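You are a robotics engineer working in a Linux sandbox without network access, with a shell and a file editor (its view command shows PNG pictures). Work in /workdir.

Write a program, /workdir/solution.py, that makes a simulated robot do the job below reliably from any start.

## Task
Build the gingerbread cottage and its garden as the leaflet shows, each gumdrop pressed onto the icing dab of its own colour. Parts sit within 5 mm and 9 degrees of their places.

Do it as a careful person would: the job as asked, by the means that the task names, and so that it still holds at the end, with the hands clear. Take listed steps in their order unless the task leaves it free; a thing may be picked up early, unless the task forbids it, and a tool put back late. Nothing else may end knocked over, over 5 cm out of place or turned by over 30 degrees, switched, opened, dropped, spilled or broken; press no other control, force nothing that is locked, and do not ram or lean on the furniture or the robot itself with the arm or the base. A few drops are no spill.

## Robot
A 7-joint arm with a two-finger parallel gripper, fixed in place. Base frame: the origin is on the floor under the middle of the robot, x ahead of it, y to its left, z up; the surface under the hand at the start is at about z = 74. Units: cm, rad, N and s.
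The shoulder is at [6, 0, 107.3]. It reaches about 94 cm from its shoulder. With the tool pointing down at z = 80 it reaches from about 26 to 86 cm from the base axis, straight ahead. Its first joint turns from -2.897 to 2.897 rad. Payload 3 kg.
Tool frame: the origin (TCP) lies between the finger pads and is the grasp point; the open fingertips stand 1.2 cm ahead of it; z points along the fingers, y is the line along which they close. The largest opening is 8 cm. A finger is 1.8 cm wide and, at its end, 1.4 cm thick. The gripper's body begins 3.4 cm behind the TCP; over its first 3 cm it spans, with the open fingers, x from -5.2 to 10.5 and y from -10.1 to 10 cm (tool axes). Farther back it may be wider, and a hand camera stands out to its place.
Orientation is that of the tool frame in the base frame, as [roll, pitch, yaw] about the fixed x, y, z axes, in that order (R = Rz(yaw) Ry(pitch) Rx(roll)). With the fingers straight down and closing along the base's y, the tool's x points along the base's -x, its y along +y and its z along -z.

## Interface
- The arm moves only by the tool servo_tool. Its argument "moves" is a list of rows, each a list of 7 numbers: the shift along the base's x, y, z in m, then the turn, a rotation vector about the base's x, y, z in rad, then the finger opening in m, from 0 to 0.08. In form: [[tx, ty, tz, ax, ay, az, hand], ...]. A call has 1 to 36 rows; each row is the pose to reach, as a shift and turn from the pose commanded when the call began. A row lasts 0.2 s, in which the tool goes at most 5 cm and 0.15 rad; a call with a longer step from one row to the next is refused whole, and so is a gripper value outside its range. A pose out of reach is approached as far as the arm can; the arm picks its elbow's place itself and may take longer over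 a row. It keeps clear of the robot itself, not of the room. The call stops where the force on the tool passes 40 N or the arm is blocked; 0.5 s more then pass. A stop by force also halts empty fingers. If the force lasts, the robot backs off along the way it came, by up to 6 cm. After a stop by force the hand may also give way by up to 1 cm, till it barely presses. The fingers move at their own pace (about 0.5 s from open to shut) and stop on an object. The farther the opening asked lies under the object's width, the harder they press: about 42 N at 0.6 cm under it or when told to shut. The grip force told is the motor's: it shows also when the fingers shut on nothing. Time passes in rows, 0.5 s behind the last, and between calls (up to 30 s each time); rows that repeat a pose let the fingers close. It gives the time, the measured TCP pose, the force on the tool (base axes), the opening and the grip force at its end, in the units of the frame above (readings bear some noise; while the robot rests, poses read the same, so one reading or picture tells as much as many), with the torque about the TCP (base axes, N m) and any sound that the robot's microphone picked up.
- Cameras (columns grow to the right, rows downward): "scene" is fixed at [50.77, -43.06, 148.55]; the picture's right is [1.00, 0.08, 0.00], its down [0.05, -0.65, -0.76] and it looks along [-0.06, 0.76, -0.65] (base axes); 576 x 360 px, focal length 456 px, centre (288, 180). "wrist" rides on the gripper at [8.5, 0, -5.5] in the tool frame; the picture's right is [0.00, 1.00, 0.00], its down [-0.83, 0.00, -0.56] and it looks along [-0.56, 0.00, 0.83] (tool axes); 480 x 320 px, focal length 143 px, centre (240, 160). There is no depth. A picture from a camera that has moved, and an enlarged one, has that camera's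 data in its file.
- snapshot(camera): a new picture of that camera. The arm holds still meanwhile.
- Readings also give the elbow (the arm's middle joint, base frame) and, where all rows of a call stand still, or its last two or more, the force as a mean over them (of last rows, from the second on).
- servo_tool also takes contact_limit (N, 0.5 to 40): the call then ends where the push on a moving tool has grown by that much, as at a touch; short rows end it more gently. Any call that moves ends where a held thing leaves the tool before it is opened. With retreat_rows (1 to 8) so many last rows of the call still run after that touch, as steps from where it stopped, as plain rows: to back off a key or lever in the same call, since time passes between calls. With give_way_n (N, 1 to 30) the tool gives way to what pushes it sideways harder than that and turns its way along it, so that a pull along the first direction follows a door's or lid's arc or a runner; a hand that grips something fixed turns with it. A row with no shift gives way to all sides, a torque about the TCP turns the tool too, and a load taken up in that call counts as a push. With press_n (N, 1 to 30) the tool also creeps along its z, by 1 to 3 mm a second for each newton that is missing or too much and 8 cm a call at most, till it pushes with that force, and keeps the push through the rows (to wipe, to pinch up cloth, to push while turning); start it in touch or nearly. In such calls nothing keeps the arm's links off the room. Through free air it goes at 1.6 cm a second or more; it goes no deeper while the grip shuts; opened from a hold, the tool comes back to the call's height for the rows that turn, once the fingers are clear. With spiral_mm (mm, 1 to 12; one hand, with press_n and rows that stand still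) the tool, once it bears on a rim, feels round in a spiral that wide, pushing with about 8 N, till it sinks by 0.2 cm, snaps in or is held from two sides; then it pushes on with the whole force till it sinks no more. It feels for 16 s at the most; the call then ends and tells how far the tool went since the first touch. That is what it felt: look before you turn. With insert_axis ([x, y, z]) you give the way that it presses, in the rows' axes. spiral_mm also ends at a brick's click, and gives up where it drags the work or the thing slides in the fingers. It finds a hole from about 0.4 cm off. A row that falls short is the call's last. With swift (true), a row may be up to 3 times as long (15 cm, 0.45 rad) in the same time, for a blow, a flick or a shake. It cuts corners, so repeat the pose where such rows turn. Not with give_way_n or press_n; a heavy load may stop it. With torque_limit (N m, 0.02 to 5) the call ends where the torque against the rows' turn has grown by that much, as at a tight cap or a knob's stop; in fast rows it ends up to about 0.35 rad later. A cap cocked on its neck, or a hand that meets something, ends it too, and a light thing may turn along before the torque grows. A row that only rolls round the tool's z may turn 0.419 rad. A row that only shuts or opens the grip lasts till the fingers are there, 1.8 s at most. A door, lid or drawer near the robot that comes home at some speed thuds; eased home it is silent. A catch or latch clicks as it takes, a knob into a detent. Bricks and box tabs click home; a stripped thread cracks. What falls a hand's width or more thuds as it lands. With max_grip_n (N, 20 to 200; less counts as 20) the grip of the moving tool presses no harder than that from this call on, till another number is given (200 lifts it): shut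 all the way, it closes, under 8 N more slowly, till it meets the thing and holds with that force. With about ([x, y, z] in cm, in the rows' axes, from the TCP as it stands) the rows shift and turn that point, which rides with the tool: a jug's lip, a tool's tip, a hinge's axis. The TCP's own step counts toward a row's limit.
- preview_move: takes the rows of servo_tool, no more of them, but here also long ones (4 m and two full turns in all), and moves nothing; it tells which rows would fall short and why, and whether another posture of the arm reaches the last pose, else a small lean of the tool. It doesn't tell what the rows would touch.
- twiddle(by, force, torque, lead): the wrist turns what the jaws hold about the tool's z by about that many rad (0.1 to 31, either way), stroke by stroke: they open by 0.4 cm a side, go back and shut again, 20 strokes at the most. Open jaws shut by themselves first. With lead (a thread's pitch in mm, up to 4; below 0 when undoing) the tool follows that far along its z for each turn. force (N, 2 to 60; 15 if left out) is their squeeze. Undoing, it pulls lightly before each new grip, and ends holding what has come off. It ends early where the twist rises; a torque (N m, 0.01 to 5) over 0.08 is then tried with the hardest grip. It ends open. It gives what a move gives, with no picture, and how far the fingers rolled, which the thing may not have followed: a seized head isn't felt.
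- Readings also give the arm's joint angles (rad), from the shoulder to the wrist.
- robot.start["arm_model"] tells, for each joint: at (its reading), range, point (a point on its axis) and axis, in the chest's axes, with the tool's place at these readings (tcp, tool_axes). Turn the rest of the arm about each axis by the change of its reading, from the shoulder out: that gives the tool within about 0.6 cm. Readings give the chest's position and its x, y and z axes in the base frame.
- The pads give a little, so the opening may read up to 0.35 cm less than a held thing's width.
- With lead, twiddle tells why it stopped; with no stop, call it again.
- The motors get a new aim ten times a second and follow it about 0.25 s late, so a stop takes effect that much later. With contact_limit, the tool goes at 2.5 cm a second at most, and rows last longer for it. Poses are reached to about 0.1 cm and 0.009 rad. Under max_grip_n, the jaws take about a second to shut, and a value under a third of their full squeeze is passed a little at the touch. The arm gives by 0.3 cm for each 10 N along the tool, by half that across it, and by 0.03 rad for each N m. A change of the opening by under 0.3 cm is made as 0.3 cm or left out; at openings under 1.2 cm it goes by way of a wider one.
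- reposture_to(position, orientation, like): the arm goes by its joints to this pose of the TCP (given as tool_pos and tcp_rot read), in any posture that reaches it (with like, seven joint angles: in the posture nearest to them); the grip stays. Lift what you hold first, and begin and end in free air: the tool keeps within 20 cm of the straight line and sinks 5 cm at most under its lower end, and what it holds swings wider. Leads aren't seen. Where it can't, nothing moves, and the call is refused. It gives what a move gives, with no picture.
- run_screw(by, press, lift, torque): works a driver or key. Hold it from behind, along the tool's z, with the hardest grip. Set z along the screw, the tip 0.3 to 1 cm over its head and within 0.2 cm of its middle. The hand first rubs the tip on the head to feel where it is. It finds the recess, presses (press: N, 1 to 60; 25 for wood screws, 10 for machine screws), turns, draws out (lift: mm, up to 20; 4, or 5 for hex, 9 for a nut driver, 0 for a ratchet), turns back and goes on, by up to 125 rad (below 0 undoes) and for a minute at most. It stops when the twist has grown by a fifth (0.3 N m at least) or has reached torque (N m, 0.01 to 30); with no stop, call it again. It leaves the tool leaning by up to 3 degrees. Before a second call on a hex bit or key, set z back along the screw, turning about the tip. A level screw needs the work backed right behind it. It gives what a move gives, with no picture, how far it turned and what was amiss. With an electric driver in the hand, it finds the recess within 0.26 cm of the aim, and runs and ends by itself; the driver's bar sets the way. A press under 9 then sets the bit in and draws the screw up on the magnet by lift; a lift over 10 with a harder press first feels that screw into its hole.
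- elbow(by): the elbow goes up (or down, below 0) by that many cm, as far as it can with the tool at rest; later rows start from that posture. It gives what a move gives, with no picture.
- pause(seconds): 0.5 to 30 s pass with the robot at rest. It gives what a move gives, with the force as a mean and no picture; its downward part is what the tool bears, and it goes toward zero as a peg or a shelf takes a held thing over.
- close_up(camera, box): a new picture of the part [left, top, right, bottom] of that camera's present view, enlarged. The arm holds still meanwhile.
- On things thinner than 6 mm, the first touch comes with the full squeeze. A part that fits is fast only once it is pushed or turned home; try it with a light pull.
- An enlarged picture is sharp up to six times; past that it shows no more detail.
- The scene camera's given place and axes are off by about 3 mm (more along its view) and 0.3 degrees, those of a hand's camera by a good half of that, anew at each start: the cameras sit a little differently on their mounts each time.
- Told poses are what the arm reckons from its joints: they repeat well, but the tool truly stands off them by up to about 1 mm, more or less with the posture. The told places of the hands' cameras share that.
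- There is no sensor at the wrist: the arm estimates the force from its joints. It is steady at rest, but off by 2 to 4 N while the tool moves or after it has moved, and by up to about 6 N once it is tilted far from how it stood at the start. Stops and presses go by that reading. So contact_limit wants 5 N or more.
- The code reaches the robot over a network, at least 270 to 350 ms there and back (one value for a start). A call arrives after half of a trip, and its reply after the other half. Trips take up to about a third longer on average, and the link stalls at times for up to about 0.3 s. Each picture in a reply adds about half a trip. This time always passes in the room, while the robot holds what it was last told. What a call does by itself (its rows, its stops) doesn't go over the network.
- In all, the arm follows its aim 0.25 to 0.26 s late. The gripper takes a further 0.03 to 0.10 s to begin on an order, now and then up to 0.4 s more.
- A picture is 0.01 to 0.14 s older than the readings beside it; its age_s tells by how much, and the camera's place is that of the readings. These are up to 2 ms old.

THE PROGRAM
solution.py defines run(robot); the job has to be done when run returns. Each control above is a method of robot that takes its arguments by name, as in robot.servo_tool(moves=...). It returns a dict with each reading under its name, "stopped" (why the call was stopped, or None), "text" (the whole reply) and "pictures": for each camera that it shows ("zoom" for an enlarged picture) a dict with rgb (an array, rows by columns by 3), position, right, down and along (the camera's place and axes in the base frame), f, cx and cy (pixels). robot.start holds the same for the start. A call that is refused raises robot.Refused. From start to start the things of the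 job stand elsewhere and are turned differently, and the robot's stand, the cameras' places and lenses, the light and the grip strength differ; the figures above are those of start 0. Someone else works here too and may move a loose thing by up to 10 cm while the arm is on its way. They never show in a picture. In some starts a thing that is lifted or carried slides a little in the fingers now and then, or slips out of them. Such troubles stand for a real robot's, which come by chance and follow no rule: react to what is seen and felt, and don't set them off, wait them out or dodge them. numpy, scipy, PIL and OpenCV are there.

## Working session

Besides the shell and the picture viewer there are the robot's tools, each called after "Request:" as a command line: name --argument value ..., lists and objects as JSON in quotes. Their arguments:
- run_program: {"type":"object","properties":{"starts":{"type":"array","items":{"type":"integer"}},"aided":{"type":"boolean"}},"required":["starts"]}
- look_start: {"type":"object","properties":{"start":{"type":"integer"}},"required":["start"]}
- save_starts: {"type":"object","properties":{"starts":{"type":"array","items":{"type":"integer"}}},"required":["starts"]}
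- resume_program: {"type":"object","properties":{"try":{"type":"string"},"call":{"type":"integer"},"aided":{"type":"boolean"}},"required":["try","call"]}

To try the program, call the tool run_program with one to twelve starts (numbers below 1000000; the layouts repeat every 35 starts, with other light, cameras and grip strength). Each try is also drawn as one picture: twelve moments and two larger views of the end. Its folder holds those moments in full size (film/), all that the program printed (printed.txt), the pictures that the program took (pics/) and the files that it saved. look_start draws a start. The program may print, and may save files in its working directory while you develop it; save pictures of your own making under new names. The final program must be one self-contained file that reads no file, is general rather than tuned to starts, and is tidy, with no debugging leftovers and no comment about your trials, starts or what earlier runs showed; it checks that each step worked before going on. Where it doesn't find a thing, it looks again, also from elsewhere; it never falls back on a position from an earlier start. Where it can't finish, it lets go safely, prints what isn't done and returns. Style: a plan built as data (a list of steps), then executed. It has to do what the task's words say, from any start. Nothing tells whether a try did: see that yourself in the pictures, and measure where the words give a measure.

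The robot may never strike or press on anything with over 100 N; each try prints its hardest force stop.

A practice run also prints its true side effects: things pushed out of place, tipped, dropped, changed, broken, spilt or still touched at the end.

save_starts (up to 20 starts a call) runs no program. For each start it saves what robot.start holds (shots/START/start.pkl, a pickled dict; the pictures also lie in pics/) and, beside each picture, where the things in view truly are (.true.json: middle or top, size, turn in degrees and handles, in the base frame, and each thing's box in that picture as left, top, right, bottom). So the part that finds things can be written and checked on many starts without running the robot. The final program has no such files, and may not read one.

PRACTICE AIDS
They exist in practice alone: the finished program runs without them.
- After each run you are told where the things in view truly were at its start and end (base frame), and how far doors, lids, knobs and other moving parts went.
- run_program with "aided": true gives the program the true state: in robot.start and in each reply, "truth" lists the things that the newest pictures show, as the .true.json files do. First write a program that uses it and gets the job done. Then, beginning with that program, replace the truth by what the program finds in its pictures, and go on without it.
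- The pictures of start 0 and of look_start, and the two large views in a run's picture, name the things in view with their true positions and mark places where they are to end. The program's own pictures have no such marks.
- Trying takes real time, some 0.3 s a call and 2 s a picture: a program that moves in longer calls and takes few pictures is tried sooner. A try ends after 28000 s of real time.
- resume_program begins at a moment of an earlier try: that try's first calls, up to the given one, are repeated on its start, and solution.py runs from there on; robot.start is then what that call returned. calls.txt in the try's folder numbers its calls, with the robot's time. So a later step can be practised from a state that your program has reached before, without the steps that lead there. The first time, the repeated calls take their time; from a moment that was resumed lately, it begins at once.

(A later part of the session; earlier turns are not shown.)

```bash
cd /workdir && ./mk.sh && wc -l src/*.py solution.py && cat src/a_core.py
```

```text
   227 src/a_core.py
   177 src/b_shapes.py
   270 src/c_view.py
   280 src/d_scene.py
   106 src/e_plan.py
   470 src/f_build.py
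  1580 solution.py
  3110 total
import contextlib
import itertools
from collections import namedtuple

import cv2
import numpy as np
from scipy import ndimage
from scipy.spatial import cKDTree
from scipy.spatial.transform import Rotation

TABLE = 74.0
UP = np.array([0.0, 0.0, 1.0])


class Trouble(Exception):
    """Something didn't go as it should."""


# ------------------------------------------------------------------ poses (4 x 4, cm)

def pose(at=(0, 0, 0), turn=(0, 0, 0)):
    T = np.eye(4)
    T[:3, :3] = cv2.Rodrigues(np.array(turn, float))[0]
    T[:3, 3] = at
    return T


def shift(x=0.0, y=0.0, z=0.0):
    return pose((x, y, z))


def rot(x=0.0, y=0.0, z=0.0):
    return pose(turn=(x, y, z))


def inv(T):
    U = np.eye(4)
    U[:3, :3] = T[:3, :3].T
    U[:3, 3] = -T[:3, :3].T @ T[:3, 3]
    return U


def apply(T, points):
    return np.asarray(points, float) @ T[:3, :3].T + T[:3, 3]


def rotvec(T):
    return Rotation.from_matrix(T[:3, :3]).as_rotvec()


def yaw_of(T):
    return np.arctan2(T[1, 0], T[0, 0])


def wrap(angle):
    return (angle + np.pi) % (2 * np.pi) - np.pi


def unit(v):
    return v / np.maximum(np.linalg.norm(v, axis=-1, keepdims=True), 1e-9)


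def lean(tool):
    """How far the fingers point away from straight down."""
    return np.arctan2(np.hypot(*tool[:2, 2]), -tool[2, 2])


def hand_down(heading, tilt=0.0):
    """Fingers down, the camera looking along heading; tilt swings the fingers that way."""
    return rot(z=heading) @ rot(y=np.pi - tilt)


# ------------------------------------------------------------------ the arm

class Arm:
    """Kinematics and motion. Keeps the commanded pose, from which the rows count."""

    def __init__(self, robot):
        self.robot = robot
        start, model = robot.start, robot.start["arm_model"]
        chest = shift(*start["chest position"])
        chest[:3, :3] = np.array(start["chest axes"]).T
        self.points = apply(chest, model["point"])
        self.axes = unit(np.array(model["axis"]) @ chest[:3, :3].T)
        self.zero = np.array(model["at"])
        self.limits = np.array(model["range"])
        self.shoulder = self.points[0]
        self.read(start)
        self.home = self.tool.copy()
        self.aim = self.tool.copy()
        self.opening = 8.0
        self.heard = ""
        self.trust = 0.0

    def read(self, reply):
        self.reply = reply
        self.tool = shift(*reply["tool_pos"])
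        self.tool[:3, :3] = Rotation.from_euler("xyz", reply["tcp_rot"]).as_matrix()
        self.joints = np.array(reply["joint angles"])
        self.force = np.array(reply["contact_force"])
        self.gap, self.grip_force = reply["finger_gap"], reply["finger_force"]

    def rebase(self, seen):
        """Brings the commanded pose in line with the finer pose that comes with a picture."""
        position = self.trust * self.aim[:3, 3] + (1 - self.trust) * seen[:3, 3]
        self.aim = seen.copy()
        self.aim[:3, 3] = position
        self.trust = 0.4

    def azimuth(self, point):
        return np.arctan2(point[1] - self.shoulder[1], point[0] - self.shoulder[0])

    def radius(self, point):
        return np.hypot(*(point[:2] - self.shoulder[:2]))

    def polar(self, azimuth, radius, z):
        return np.array([*(self.shoulder[:2] + radius * np.array([np.cos(azimuth), np.sin(azimuth)])), z])

    def forward(self, q):
        """The tool's pose, the joints' points and their axes at the angles q."""
        T, points, axes = np.eye(4), [], []
        for point, axis, angle in zip(self.points, self.axes, q - self.zero):
            points.append(apply(T, point))
            axes.append(T[:3, :3] @ axis)
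            step = pose(turn=axis * angle)
            step[:3, 3] = point - step[:3, :3] @ point
            T = T @ step
        return T @ self.home, np.array(points), np.array(axes)

    def solve(self, T, margin=0.12):
        """Elbow-up joint angles for the pose T, or None if it needs a joint within margin of its stop or a stretched arm."""
        azimuth = self.azimuth(T[:3, 3])
        middle = self.limits[6].mean()
        roll = middle + wrap(azimuth - np.arctan2(-T[0, 1], T[1, 1]) - middle)
        q = np.array([azimuth, 0.5, 0.0, 1.6, 0.0, 1.0, roll])
        low, high = self.limits[:, 0] + margin, self.limits[:, 1] - margin
        low[3] = 0.53 + margin
        for _ in range(40):
            now, points, axes = self.forward(q)
            error = np.r_[T[:3, 3] - now[:3, 3], 30 * rotvec(T @ inv(now))]
            if np.abs(error).max() < 0.05:
                q[6] = middle + wrap(q[6] - middle)
                return q if low[6] < q[6] < high[6] else None
            J = np.c_[np.cross(axes, now[:3, 3] - points), 30 * axes].T
            step = J.T @ np.linalg.solve(J @ J.T + 2 * np.eye(6), error)
            q += step * min(1, 0.5 / np.abs(step).max())
            q[:6] = np.clip(q[:6], low[:6], high[:6])
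        return None

    def line(self, start, end, step=4.0, swing=0.13):
        """Poses along the straight way from start to end."""
        way, turn = end[:3, 3] - start[:3, 3], rotvec(end @ inv(start))
        count = int(max(1, np.ceil(np.linalg.norm(way) / step), np.ceil(np.linalg.norm(turn) / swing)))
        poses = []
        for share in np.arange(1, count + 1) / count:
            T = pose(turn=turn * share) @ start
            T[:3, 3] = start[:3, 3] + way * share
            poses.append(T)
        return poses

    def arc(self, start, end, joints, inward):
        """Poses round the shoulder from start to end, rolling the way that leads to the joint angles."""
        (a, lean_a, heading_a), (b, lean_b, heading_b) = (self.stance(T) for T in (start, end))
        b[0] = a[0] + wrap(b[0] - a[0])
        likely = b[0] - a[0] - (0 if joints is None else joints[6] - self.joints[6])
        spin = likely + wrap(heading_b - heading_a - likely)
        length = np.linalg.norm((b - a) * [max(a[1], b[1]), 1, 1]) + 3 * inward
        turning = abs(spin) + np.linalg.norm(lean_b - lean_a) + abs(b[0] - a[0] - spin) * max(lean(start), lean(end))
        count = int(np.ceil(max(length / 3.6, turning / 0.125)))
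        poses = []
        for share in [*(np.arange(count) + 0.5) / max(count, 1), 1]:
            azimuth, radius, z = a + (b - a) * share
            tip = rot(z=azimuth)[:3, :3] @ (lean_a + (lean_b - lean_a) * share)
            at = self.polar(azimuth, radius - inward * np.sin(np.pi * share), z)
            poses.append(pose(at, tip) @ hand_down(heading_a + spin * share))
        return poses

    def stance(self, T):
        """A pose as its azimuth, radius and height, the turn that tips it (in axes that turn with the azimuth), its heading."""
        tip = unit(np.cross(-UP, T[:3, 2])) * lean(T)
        azimuth = self.azimuth(T[:3, 3])
        return (np.array([azimuth, self.radius(T[:3, 3]), T[2, 3]]), rot(z=-azimuth)[:3, :3] @ tip,
                yaw_of(pose(turn=-tip) @ T) + np.pi)

    def follow(self, poses, **options):
        """Sends the poses as rows. Returns why the arm stopped, or None."""
        poses = list(poses)
        while poses:
            rows = []
            while poses and len(rows) < 36:
                turn = rotvec(poses[0] @ inv(self.aim))
                if rows and np.linalg.norm(turn) > 2.9:
                    break
                last = poses.pop(0)
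                rows.append([*(last[:3, 3] - self.aim[:3, 3]) / 100, *turn, self.opening / 100])
            self.read(self.robot.servo_tool(moves=[[float(v) for v in row] for row in rows], **options))
            self.heard += "".join(line for line in self.reply["text"].splitlines() if "heard" in line)
            astray = np.linalg.norm(self.tool[:3, 3] - last[:3, 3]) > 1.0 + 0.08 * np.linalg.norm(self.force)
            if self.reply["stopped"] or astray:
                self.aim, self.trust = self.tool.copy(), 0.0
                if "left the tool" in str(self.reply["stopped"]):
                    raise Trouble("something has slipped out of the fingers")
                return self.reply["stopped"] or "fell short"
            if np.abs(last - self.aim).max() > 2:
                self.trust = 0.0
            self.aim = last
        return None

    def move(self, *ends, step=4.0, swing=0.13, **options):
        poses = [self.aim]
        for end in ends:
            poses += self.line(poses[-1], end, step, swing)
        return self.follow(poses[1:], **options)

    def twisted(self):
        """Whether the elbow has wandered off sideways or the wrist has flipped over."""
        return abs(self.joints[2]) > 0.6 or abs(self.joints[4]) > 1.3

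    def reposture(self, T, joints):
        angles = Rotation.from_matrix(T[:3, :3]).as_euler("xyz")
        self.read(self.robot.reposture_to(position=T[:3, 3].tolist(), orientation=angles.tolist(), like=joints.tolist()))
        self.aim, self.trust = self.tool.copy(), 0.0

    def jaws(self, opening):
        self.opening = opening
        self.follow([self.aim])
        return self.gap
```

```bash
cd /workdir && cat src/e_plan.py
```

```text
# ------------------------------------------------------------------ the plan

Grip = namedtuple("Grip", "holds opening squeeze width turns")
# depth: how far the part sinks in; play: how far the hand may end short; corner: the one that enters a slot first
Way = namedtuple("Way", "entry descent depth play corner press", defaults=(0.0, 0.7, None, False))
# onto: the biscuits that the part locks into, if they are still free to lean
Step = namedtuple("Step", "part goal way onto", defaults=(None,))

LEANS = np.arange(-5, 6) * 0.15


def holds(xs, zs, headings=(np.pi,), tilts=LEANS, rolls=(0,), cost=0.0, off_centre=0.015, shallow=0.3):
    """Poses of the tool in a part's axes, with the pads' middle at x, z; the first of each is the best liked."""
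    return [(cost + off_centre * x ** 2 + shallow * (z - zs[0]) + 2 * abs(roll),
             shift(x, 0, z) @ hand_down(heading, tilt) @ rot(x=roll) @ shift(z=-0.3))
            for x, z, heading, tilt, roll in itertools.product(xs, zs, headings, tilts, rolls)]


def by_faces(xs, zs, opening=1.5, ends=()):
    options = [hold for places, tilts in ((xs, LEANS), (ends, LEANS / 4))
               for hold in holds(places, zs, (np.pi, 0), tilts, off_centre=0.25, shallow=1.3)]
    return Grip(options, opening, 0.49, 0.6, 2)


def by_sweet():
    """Holds on a roof panel's middle sweet, as deep as they can be with the fingertips 2 mm off the panel."""
    return [hold for heading, tilts, cost in ((np.pi, np.r_[LEANS - 0.05, LEANS + 0.05], 0.0), (np.pi / 2, LEANS, 0.3))
            for tilt in tilts for hold in holds([0], [0.8 + 0.9 * (np.cos(tilt) + abs(np.sin(tilt)))], [heading], [tilt], cost=cost)]


# squeeze: the opening that is asked for to grip (a biscuit bears no more than the lightest grip);
# width: of the part between the jaws; turns: the ways round in which it is the same
GRIPS = {
    "wall": by_faces([0], [6.35]),
    "window gable": by_faces([0], [8.7, 9.2]),
    "doorway gable": by_faces([0], [8.7, 9.2]),
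    "door": by_faces([0, 0.6, -0.6], [4.7, 5.0, 5.25], 1.3),
    "forked tree": by_faces([0], [7.2, 7.6]),
    "pointed tree": by_faces([0], [8.2]),
    "fence": by_faces([0, 0.75, -0.75, 1.5, -1.5, 2.2, -2.2], [3.0, 3.3, 3.6, 3.9], ends=[2.8, -2.8]),
    "roof": Grip(by_sweet(), 2.5, 1.44, 1.66, 2),
    "wafer": Grip(holds([0, 2.5, -2.5, 4.5, -4.5], [1.12, 1.35], rolls=(0, 0.13, -0.13, 0.24, -0.24)), 2.4, 1.2, 1.4, 2),
    **{colour + " gumdrop": Grip(holds([0], [1.42, 1.65]), 3.2, 1.75, 2.0, 24) for colour in DABS},
}


def into_slot(shape, goal):
    """One corner of the foot enters first and is pushed against the slot's end, which guides the other corner in.

    The part drops the last bit, as bending snaps it.
    """
    reach = np.abs(shape.cloud[shape.cloud[:, 2] < 0.1, 0]).max()
    slant = np.clip(0.3 / reach, 0.08, 0.22)

    def corner(inward, height, tilt):
        return goal @ shift(reach - inward, 0, height) @ rot(y=tilt) @ shift(-reach)

    descent = [corner(0.3, 0.6, slant), corner(-0.2, 0.6, slant), corner(-0.25, 0.55, 0.65 * slant),
               corner(-0.3, 0.45, 0.3 * slant), goal @ shift(0.3, 0, 0.33) @ rot(y=-0.12 / shape.high[2])]
    return Way(corner(0.3, 1.35, slant), descent, 1.0, 0.2, np.array([reach, 0, 0]))


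def over_notches(top, depth):
    """Down from above the other biscuits' top; at depth the notches begin to close round the biscuits."""
    def way(_, goal):
        return Way(shift(z=top + 0.8) @ goal, [shift(z=depth + 0.3) @ goal, shift(z=0.2) @ goal], depth, 1.0)

    return way


def onto_rests(_, goal):
    return Way(shift(z=1.7) @ goal, [shift(z=0.22) @ goal])


def onto_icing(_, goal):
    return Way(shift(z=1.2) @ goal, [shift(z=0.05) @ goal], press=True)


def slot(index):
    x, y, half_x, half_y = SLOTS[index]
    return shift(x, y, -1.0) @ rot(z=np.pi / 2 * (half_y > half_x))


def roof(side):
    """A panel on the gables' slopes, against the stops at the eaves."""
    return HOUSE @ rot(z=side) @ shift(6.56, 0, 4.48) @ rot(y=np.radians(40)) @ shift(-4.15)


HOUSE = shift(-4.5, 3.5)
PLAN = [
    Step("wall", slot(0), into_slot),
    Step("wall", slot(1), into_slot),
    Step("window gable", HOUSE @ shift(y=4.8), over_notches(5.9, 2.9), "wall"),
    Step("doorway gable", HOUSE @ shift(y=-4.8), over_notches(5.9, 2.9)),
    Step("door", slot(2), into_slot),
    Step("roof", roof(0), onto_rests),
    Step("roof", roof(np.pi), onto_rests),
    Step("wafer", HOUSE @ shift(z=9.9) @ rot(z=np.pi / 2), onto_rests),
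    Step("forked tree", slot(3), into_slot),
    Step("pointed tree", slot(3) @ shift(z=1.0) @ rot(z=np.pi / 2), over_notches(7.0, 3.4), "forked tree"),
    Step("fence", slot(4), into_slot),
    Step("fence", slot(5), into_slot),
    *(Step(colour + " gumdrop", shift(*DABS[colour], 0.3), onto_icing) for colour in ("red", "yellow", "green", "purple")),
]
```

```bash
cd /workdir && cat src/f_build.py
```

```text
# ------------------------------------------------------------------ building

NUDGES = (0, 0, 0.05, -0.05, 0.1, -0.1)
GIVE = 0.03  # cm for each N on the tool


def distance(shape, A, B):
    """How far the shape's farthest-moved point lies apart between two poses."""
    return np.linalg.norm(apply(A, shape.cloud) - apply(B, shape.cloud), axis=1).max()


def stance(thing):
    """The thing's pose once the fingers have closed on it, which stands a leaning biscuit up."""
    T = thing.T
    return T @ rot(x=-np.arctan2(T[2, 1], T[2, 2])) if thing.on_edge else T


def ways_round(thing):
    turns = GRIPS[thing.name].turns
    return [rot(z=2 * np.pi * k / turns) for k in range(turns)]


def awkwardness(tools, boxes, cloud):
    """What speaks against coming down to these poses of the hand: its lean and all that is near it."""
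    tools = [shift(z=7) @ tools[0], shift(z=3) @ tools[0], *tools]
    room = np.min([clearance(T, boxes, cloud) for T in tools], 0)
    fingers, body = room[:8].min(), room[8:].min()
    return lean(tools[-1]) ** 2 + 3 * max(0, 0.5 - fingers) ** 2 + 2 * max(0, 1 - body) ** 2 + 3 * (body < 0.22) + 20 * (body < 0.1)


class Builder(Scene):
    """Carries out the steps of the plan."""

    def __init__(self, robot):
        super().__init__(robot)
        self.dragged = np.eye(4)
        self.gripped = None
        self.misses = 0

    def note(self, *a):
        pass

    def around(self, thing, T):
        """The points of all other things near the pose T."""
        cloud = self.obstacles(thing)
        return cloud[np.linalg.norm((cloud - T[:3, 3])[:, :2], axis=1) < 24]

    def strain(self, *tools):
        """Nothing if the arm reaches these poses, and some way above them, with ease; infinite if it doesn't at all."""
        for cost, margin, rise in ((0, 0.12, 9), (2, 0.04, 3)):
            if all(self.arm.solve(T, margin) is not None for tool in tools for T in (tool, shift(z=rise) @ tool)):
                return cost
        return np.inf

    def choose(self, thing, step, failed):
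        """The hold, and the ways round of the part and of its place, that suit both taking and placing it best, if any do."""
        grip = GRIPS[thing.name]
        boxes, body = hand_boxes(grip.opening), np.c_[thing.shape.low, thing.shape.high].reshape(1, 6)
        starts = [stance(thing) @ turn for turn in ways_round(thing)]
        goals = [self.board.T @ step.goal @ turn for turn in ways_round(thing)]
        ways = [step.way(thing.shape, goal) for goal in goals]
        at_start, at_goal = self.around(thing, starts[0]), self.around(thing, goals[0])
        built = [other for other in self.others(thing) if other.carrier is self.board]
        crowding = [20 * max(0, 0.4 - min([clearance(way.entry, body, other.cloud)[0] for other in built], default=1))
                    for way in ways]
        prisms = [prism for other in built for prism in other.shape.placed(other.T)]

        def taking(k, G):
            tool = starts[k] @ G
            return awkwardness([tool], boxes, at_start) + sum(abs(tool[:3, 1] @ T[:3, 1]) > 0.9 for T in failed), [tool]

        def placing(k, G):
            entry, corner = ways[k].entry, ways[k].corner
            tools = [T @ G for T in (entry, *ways[k].descent[:2], ways[k].descent[-1])]
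            cost = awkwardness(tools, boxes, at_goal) + crowding[k]
            if corner is not None:
                eye, corner = (entry @ G @ MOUNT)[:3, 3], apply(entry, [corner * 1.05])
                cost += 0.6 * any(prism.hides(eye, corner)[0] for prism in prisms + thing.shape.placed(entry))
                cost += 0.3 * (1 - unit(eye - corner[0])[2])
            return cost, tools

        def cheapest(rate, G, limit):
            found = (np.inf, 0)
            for (cost, tools), k in sorted(((rate(k, G), k) for k in range(grip.turns)), key=lambda option: option[0][0]):
                if cost < min(limit, found[0]):
                    found = min(found, (cost + self.strain(*tools), k))
            return found

        best = (12.0, None, 0, 0)
        for cost, G in sorted(grip.holds, key=lambda hold: hold[0] + lean(hold[1]) ** 2):
            if cost + lean(G) ** 2 < best[0]:
                take, start = cheapest(taking, G, best[0] - cost)
                place, goal = cheapest(placing, G, best[0] - cost - take) if take < np.inf else (np.inf, 0)
                if cost + take + place < best[0]:
                    best = (cost + take + place, G, start, goal)
        cost, G, start, goal = best
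        if G is None:
            return None
        self.note("choose", thing.name, cost, G[:3, 3], G[2, 0], G[0, 0])
        return G, ways_round(thing)[start], step.goal @ ways_round(thing)[goal]

    def better_places(self, rack):
        """Free places close to the rack's own, those first where its biscuits are easiest to get at."""
        arm, parts = self.arm, [thing for thing in self.others() if thing.carrier is rack]
        view, rest = self.camera.shoot(box_round(rack.T[:3, 3], 17)), self.obstacles(rack, *parts)
        tall, low = cKDTree(rest[rest[:, 2] > TABLE + 6, :2]), cKDTree(rest[rest[:, 2] < TABLE + 3, :2])
        ground = rack.T[:3, 3] + np.mgrid[-19:19:0.5, -19:19:0.5, 0:1].reshape(3, -1).T
        ground = ground[view.shows(ground, self.blockers(rack) + rack.shape.placed(rack.T))]
        ground = ground[likeness(view.sample(view.project(ground)[None])[0], "table") < 0.1]

        def covered(T):
            return (np.abs(apply(inv(T), ground)[:, :2]) < rack.shape.high[:2] + 0.5).all(1)

        def free(T):
            return (covered(T) & ~covered(rack.T)).sum() < 6 and low.query(apply(T, rack.shape.cloud)[:, :2])[0].min() > 0.9

        def bother(T):
            places = apply(T, [part.local[:3, 3] for part in parts])
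            return sum(max(0, arm.radius(place) - 76) ** 2 + max(0, 13 - tall.query(place[:2])[0]) ** 2 for place in places)

        places = [shift(far * np.cos(way), far * np.sin(way)) @ rack.T @ inv(self.dragged) @ rot(z=turn)
                  for far in (2.5, 4.2) for way in np.arange(16) * np.pi / 8 for turn in (0, 0.2, -0.2, 0.4, -0.4)]
        return sorted((T for T in places if all(map(free, arm.line(rack.T, T, 2.0, 0.3)))), key=bother)

    def within_reach(self, thing, step, T):
        """Whether the part could be taken and placed if its rack stood at T."""
        rack, now = thing.carrier, thing.carrier.T
        rack.T = T
        choice = self.choose(thing, step, [])
        rack.T = now
        return choice is not None

    def make_room(self, thing, step):
        """Drags the part's rack by one of its ends, never far from where it first stood, till the hand gets at the part."""
        arm, rack = self.arm, thing.carrier
        boxes, cloud = hand_boxes(8.0), self.obstacles(rack)
        rest = self.obstacles(rack, *(other for other in self.things if other.carrier is rack))
        grips = [shift(0, y, 2.2) @ hand_down(heading, tilt)
                 for y in (7.2, 4.5, -4.5, -7.2) for heading in (np.pi / 2, -np.pi / 2) for tilt in LEANS]
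        grips = sorted(((awkwardness([rack.T @ G], boxes, cloud), G) for G in grips), key=lambda grip: grip[0])
        for T in self.better_places(rack)[:30]:
            G = next((G for cost, G in grips
                      if cost + awkwardness([T @ G], boxes, rest) < 3 and not self.strain(rack.T @ G, T @ G)), None)
            if G is not None and self.within_reach(thing, step, T):
                arm.jaws(8.0)
                self.travel(shift(z=4) @ rack.T @ G)
                self.refit(rack, [self.camera.shoot(rack.cloud)], 0.5)
                self.note("drag", (inv(rack.T) @ T)[:3, 3], rotvec(inv(rack.T) @ T), G[:3, 3], lean(G))
                if not arm.move(shift(z=2) @ rack.T @ G, rack.T @ G, step=0.6, contact_limit=8):
                    arm.jaws(7.2)
                    arm.move(T @ G, step=0.4, contact_limit=12)
                    self.dragged = self.dragged @ inv(rack.T) @ arm.aim @ inv(G)
                    rack.T = arm.aim @ inv(G)
                    arm.jaws(8.0)
                arm.move(shift(z=4) @ arm.aim, step=1.2)
                return

    def size_up(self, thing, G, overview=None):
        """Brings the open fingers above the part and measures it from there."""
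        if thing.on_edge:
            self.arm.jaws(0.0)
        self.arm.jaws(GRIPS[thing.name].opening)
        self.travel(shift(z=3.5) @ stance(thing) @ G)
        view = self.camera.shoot(thing.cloud)
        if not (self.refit(thing, [view], 0.7, IN_RACK, 0.6) if thing.on_edge
                else self.refit(thing, [view], 0.6) and self.refit(thing, [overview, view], 0.4)):
            raise Trouble(f"the {thing.name} has been moved")

    def close_on(self, thing, G):
        """Lowers the fingers round the part and grips it."""
        arm, grip, tool = self.arm, GRIPS[thing.name], stance(thing) @ G
        mouth = shift(*(thing.T @ G - tool)[:3, 3]) @ tool
        arm.move(shift(z=3) @ mouth, shift(z=2) @ mouth, step=1.5)
        if arm.move(mouth, tool, step=0.6, contact_limit=8):
            raise Trouble(f"the fingers met something beside the {thing.name}")
        self.held, self.hold, self.gripped = thing, inv(G), inv(G)
        arm.jaws(grip.squeeze)
        self.note("gripped", arm.gap, arm.reply["finger_force"])
        if "crash" in arm.heard or not self.has_hold() or abs(arm.gap - grip.width) > 0.05 + 0.05 * grip.width:
            self.let_go()
            raise Trouble(f"the fingers missed the {thing.name}")
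        if thing.on_edge:
            off = inv(stance(thing)) @ self.camera.shoot(thing.cloud).tool @ inv(G)
            self.note("off", off[:3, 3], rotvec(off))
            self.hold = self.gripped = inv(pose(off[:3, 3] * [1, 0, 1], rotvec(off) * [0, 1, 0]) @ G)

    def take(self, thing, step, failed):
        """Finds the part, grips and lifts it. Returns its place on the board, the way round that suits the grip."""
        overview = self.locate(thing.carrier or thing)
        if thing.carrier and failed:
            overview = self.examine(thing)
        choice = self.choose(thing, step, failed)
        if choice is None:
            if thing.carrier and thing.carrier.name == "small rack":
                self.make_room(thing, step)
            raise Trouble(f"the {thing.name} can't be reached")
        G, turn, goal = choice
        thing.T = thing.T @ turn
        self.size_up(thing, G, overview)
        failed.append(stance(thing) @ G)
        self.close_on(thing, G)
        self.arm.move(shift(z=0.5) @ self.arm.aim, shift(z=3.5) @ self.arm.aim, step=1.0)
        self.check_grip()
        return goal

    def straighten(self, thing):
        """Grips and frees a biscuit on the board if a miss has left it leaning."""
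        place, choice = thing.local, self.choose(thing, thing.step, [])
        if choice is not None:
            G, turn, _ = choice
            thing.local = place @ turn
            try:
                self.size_up(thing, G)
                self.note("straighten", thing.T[2, 1])
                if abs(thing.T[2, 1]) > 0.025:
                    thing.local = place @ turn @ rot(x=thing.T[2, 1])
                    self.close_on(thing, G)
                    self.let_go()
            finally:
                thing.local = place

    def has_hold(self):
        return self.arm.grip_force > 0.6

    def check_grip(self):
        if not self.has_hold():
            raise Trouble(f"the {self.held.name} has slipped out of the fingers")

    def let_go(self):
        self.arm.jaws(GRIPS[self.held.name].opening)
        self.held = None
        self.arm.move(shift(z=0.6) @ self.arm.aim, shift(z=4) @ self.arm.aim, step=1.2)

    def sites(self, goal, way):
        """The edges that the held biscuit has to meet: those of its slot, or of each biscuit that it locks into."""
        place, built = cKDTree(apply(goal, self.held.shape.cloud)), [other for other in self.others() if other.carrier is self.board]
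        for thing in built if way.corner is None else [self.board]:
            T, colours = inv(self.board.T) @ thing.T, thing.shape.colours
            rows = thing.shape.marks @ T[:3, :3].T
            rows[:, 0] += T[:3, 3]
            near = (place.query(rows[:, 0])[0] < 1.9) & (colours != "foil")
            if near.any():
                yield Shape(self.board.shape.prisms[:1], [(colour, rows[near & (colours == colour)]) for colour in set(colours[near])])

    def sight(self, goal, way, afresh=False):
        """Measures the board and the part in the fingers together. Returns whether the board is where it was thought to be.

        A biscuit has to meet narrow openings, so for it the edges round those have the last word.
        """
        self.check_grip()
        thing, board, seen = self.held, self.board, True
        cloud, centre = apply(self.arm.aim @ self.hold, thing.shape.cloud), (board.T @ goal)[:3, 3]
        views = [self.camera.shoot(np.r_[cloud, box_round(centre, 9 if afresh or not thing.on_edge else 3)])]
        if way.corner is not None and not afresh:
            views.append(self.camera.shoot(box_round(apply(board.T @ goal, way.corner + UP), 2)))
        if afresh or not thing.on_edge:
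            seen = self.refit(board, views, 0.7 if afresh else 0.25, [0.3, 0.3, 0.03, 0.001, 0.001, 0.008])
        if seen and thing.on_edge:
            at = shift(*goal[:3, 3])
            fits = [adjust(views, site, lambda x, _: board.T @ at @ pose(x[:3], x[3] * UP) @ inv(at),
                           [0.1, 0.1, 0.02, 0.002], 0.35, self.blockers(board), blur=0.1) for site in self.sites(goal, way)]
            self.note("site", *(value for pair in fits for value in pair))
            numbers = np.mean([numbers for numbers, share in fits if share > 0.5] or np.zeros((1, 4)), 0)
            board.T = board.T @ at @ pose(numbers[:3], numbers[3] * UP) @ inv(at)
        blockers, slid = self.blockers(thing), 0.0
        if way.corner is None:
            slid = slide(views[0], thing.shape, self.gripped, blockers)
            slack = [0.08, 0.02, 0.08, 0.004, 0.006 if thing.on_edge else 0.03, 0.004, 0.01]
        else:
            slack = [0.02, 0.02, 0.02, 0.004, 0.006, 0.004, 0.05 + 0.3 * np.sin(lean(self.arm.aim))]

        def hold(x):
            return pose(x[:3], x[3:6]) @ shift(z=slid) @ self.gripped @ shift(x[6])

        numbers, share = adjust(views, thing.shape, lambda x, view: view.tool @ hold(x), slack, 0.35, blockers)
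        self.hold = hold(numbers)
        self.note("slid" if slid else "sight", seen, slid, share, numbers[:3], numbers[3:])
        return seen

    def reach_for(self, T):
        """The tool's pose that brings the held part to the pose T on the board."""
        return self.board.T @ T @ inv(self.hold)

    def hover(self, goal, way):
        """Carries the part to above its place, higher than all that is built, and makes sure of the board."""
        tallest = max(other.cloud[:, 2].max() for other in self.others() if self.board in (other, other.carrier))
        rise = max(3, tallest + 1.5 - apply(self.board.T @ way.entry, self.held.shape.cloud)[:, 2].min())
        for _ in range(2):
            self.travel(self.reach_for(shift(z=rise) @ way.entry))
            if self.sight(goal, way, afresh=True):
                return
            self.locate(self.board)

    def peek(self, goal, way):
        """If the cottage hides the slot from the camera, draws the hand back for a look at it."""
        middle, entry = apply(self.board.T @ goal, [1.1 * UP]), self.reach_for(shift(z=way.depth + 0.5) @ goal)
        away = unit((entry - entry @ MOUNT)[:3, 3] * (1 - UP))
        prisms = [prism for other in self.others() if other.carrier is self.board for prism in other.shape.placed(other.T)]
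        for back in (0, 7, 9):
            tool = shift(*back * away + 1.5 * UP) @ entry
            if not any(prism.hides((tool @ MOUNT)[:3, 3], middle)[0] for prism in prisms):
                if back and not self.strain(tool):
                    self.travel(tool)
                    self.sight(goal, way)
                return

    def line_up(self, goal, way):
        """Brings the held part to the start of its way in."""
        for _ in range(3):
            tool = self.reach_for(way.entry)
            self.arm.move(shift(z=0.6) @ tool, step=1.5)
            self.arm.move(tool, step=0.3)
            self.sight(goal, way)
            T = inv(self.board.T) @ self.arm.aim @ self.hold
            self.note("entry", (inv(way.entry) @ T)[:3, 3], distance(self.held.shape, T, way.entry))
            if distance(self.held.shape, T, way.entry) < 0.2:
                return

    def sink(self, depth):
        """Takes note that the part hangs lower in the fingers by depth."""
        tool = self.arm.aim
        self.hold = self.gripped = inv(tool) @ shift(z=-depth) @ tool @ self.gripped

    def gauge(self, goal, way):
        """Stands the held biscuit on the icing beside its slot, which either shows or undoes a slide in the fingers."""
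        arm, cloud = self.arm, self.around(self.held, self.board.T @ goal)
        self.hold = self.gripped
        tool = max((self.reach_for(goal @ shift(0, side, way.depth)) for side in (1.1, -1.1)),
                   key=lambda T: clearance(T, hand_boxes(arm.gap), cloud).min())
        arm.move(shift(z=2.2) @ tool, step=1.5)
        arm.move(shift(z=1.1) @ tool, step=0.4)
        stop = arm.move(tool, tool, step=0.2, contact_limit=8)
        self.note("gauge", stop and "STOP", arm.tool[2, 3] - tool[2, 3], arm.force)
        self.sink(max(0, arm.tool[2, 3] - tool[2, 3] - 0.04))
        arm.move(shift(z=0.5) @ arm.aim, step=0.25)
        self.sight(goal, way)

    def seat(self, goal, way):
        """Lowers the held part into its place; a hand that ends too high has met something on the way."""
        arm = self.arm
        free, start, tools = arm.force[2], arm.aim, [self.reach_for(T) for T in (way.entry, *way.descent) for _ in range(2)]
        pace = dict(step=0.4) if way.corner is None else dict(step=0.14, swing=0.02)
        for poses in (tools, tools[-2:]):
            stop = arm.move(*poses, contact_limit=9, **pace)
            self.check_grip()
            short = arm.tool[2, 3] - tools[-1][2, 3] + GIVE * max(0, arm.force[2] - free)
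            self.note("stage", stop and "STOP", short, arm.force[2] - free, (inv(tools[-1]) @ arm.tool)[:3, 3])
            if not (stop and way.play < short < 0.35):
                break
        if short > way.play:
            self.misses += 1
            self.sink(min(0, arm.tool[2, 3] - self.reach_for(shift(z=way.depth) @ goal)[2, 3]))
            arm.move(shift(z=max(0, start[2, 3] - arm.aim[2, 3])) @ arm.aim, step=0.6)
            raise Trouble(f"the {self.held.name} doesn't go into its place")

    def inspect(self, thing, goal):
        """Makes sure that the part that has been let go sits in its place."""
        thing.carrier, thing.local = self.board, goal
        self.examine(thing)
        error = inv(goal) @ thing.local
        off, turned = np.linalg.norm(apply(error, thing.shape.middle) - thing.shape.middle), np.linalg.norm(rotvec(error))
        self.note("inspect", off, turned)
        if off > 0.38 or turned > 0.12:
            raise Trouble(f"the {thing.name} doesn't sit in its place")

    def press(self, thing):
        """Pushes on the gumdrop's top with the shut fingers, a little harder each time, until it snaps fast."""
        arm, top = self.arm, shift(*apply(thing.T, thing.shape.high[2] * UP))
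        boxes, cloud, heading = hand_boxes(0.0), self.around(thing, top), arm.stance(arm.aim)[2]
        options = [(0.02 * abs(turn), top @ hand_down(heading + turn, tilt) @ shift(-0.58 * np.sign(tilt), 0, -1.2))
                   for turn in np.arange(-12, 12) * np.pi / 12 for tilt in LEANS]
        options.sort(key=lambda option: option[0] + awkwardness([shift(z=-0.2) @ option[1]], boxes, cloud))
        tool = next((T for _, T in options if not self.strain(T)), None)
        if tool is None:
            raise Trouble(f"the {thing.name} can't be reached")
        arm.jaws(0.0)
        self.travel(shift(z=1.5) @ tool)
        arm.move(shift(z=0.3) @ tool, step=0.6)
        for depth in np.arange(0.3, 2.0, 0.15):
            stop = arm.move(shift(z=-depth) @ tool, shift(z=-depth) @ tool, step=0.15)
            self.note("press", lean(tool), depth, arm.force, arm.tool[2, 3] - tool[2, 3])
            if stop or "snap" in arm.heard or arm.force[2] > 28 or arm.tool[2, 3] < tool[2, 3] - 0.7:
                break
        arm.move(shift(z=0.5) @ tool, shift(z=4) @ tool, step=1.2)
        if "snap" not in arm.heard:
            raise Trouble(f"the {thing.name} doesn't snap on")

    def put_back(self):
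        """Brings the held part down to where it came from; its rack may have been moved meanwhile."""
        thing, rack = self.held, self.held.carrier
        before = rack and rack.T
        if rack:
            self.locate(rack)
        self.travel(shift(z=3) @ stance(thing) @ inv(self.hold))
        view = self.camera.shoot((rack or thing).cloud)
        if rack:
            self.refit(rack, [view], 0.4, [0.1, 0.1, 0.02, 0.001, 0.001, 0.003])
            if distance(rack.shape, before, rack.T) < 0.5:
                rack.T = before
        tool = stance(thing) @ inv(self.hold)
        self.arm.move(shift(z=2) @ tool, shift(z=0.45 if thing.on_edge else 0.15) @ tool, step=0.25, contact_limit=8)

    def recover(self):
        """Frees the hand after trouble."""
        arm, thing = self.arm, self.held
        arm.move(shift(z=2) @ arm.aim, step=1.0)
        if thing and self.has_hold():
            self.put_back()
        if thing:
            if not thing.carrier:
                thing.T = shift(*(arm.aim[:3, 3] - thing.T[:3, 3])[:2]) @ thing.T
            self.let_go()

    def withdraw(self):
        """Lifts the hand well clear of everything."""
        arm = self.arm
        try:
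            if self.held:
                self.recover()
            self.travel(shift(*arm.polar(arm.azimuth(arm.aim[:3, 3]), 50, TABLE + 34)) @ hand_down(arm.stance(arm.aim)[2]))
        except (Trouble, arm.robot.Refused) as trouble:
            print(f"The hand couldn't withdraw: {trouble}.")

    def do(self, step):
        """Carries out one step, starting it afresh after trouble."""
        thing = next(thing for thing in self.things if thing.name == step.part and thing.step is None)
        failed, self.misses, self.arm.heard = [], 0, ""
        for attempts_left in range(5, -1, -1):
            try:
                if attempts_left < 5:
                    self.recover()
                for other in self.things:
                    if self.misses and other.name == step.onto:
                        self.straighten(other)
                goal = self.take(thing, step, failed)
                way = step.way(thing.shape, goal @ shift(y=NUDGES[self.misses]))
                self.hover(goal, way)
                if way.corner is not None:
                    self.peek(goal, way)
                    self.gauge(goal, way)
                self.line_up(goal, way)
                self.seat(goal, way)
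                self.let_go()
                self.inspect(thing, goal)
                if way.press and "snap" not in self.arm.heard:
                    self.press(thing)
                if "crash" in self.arm.heard:
                    raise Trouble("something broke")
                thing.step, thing.local = step, goal
                return
            except Trouble as trouble:
                self.note("trouble", trouble)
                if "crash" in self.arm.heard:
                    raise Trouble("something broke") from trouble
                if not attempts_left:
                    raise


def run(robot):
    builder, to_do = Builder(robot), list(PLAN)
    try:
        builder.survey()
        while to_do:
            builder.do(to_do[0])
            to_do.pop(0)
    except (Trouble, robot.Refused) as trouble:
        print(f"Stopped because {trouble}. Not done: {', '.join(step.part for step in to_do)}.")
    builder.withdraw()
```

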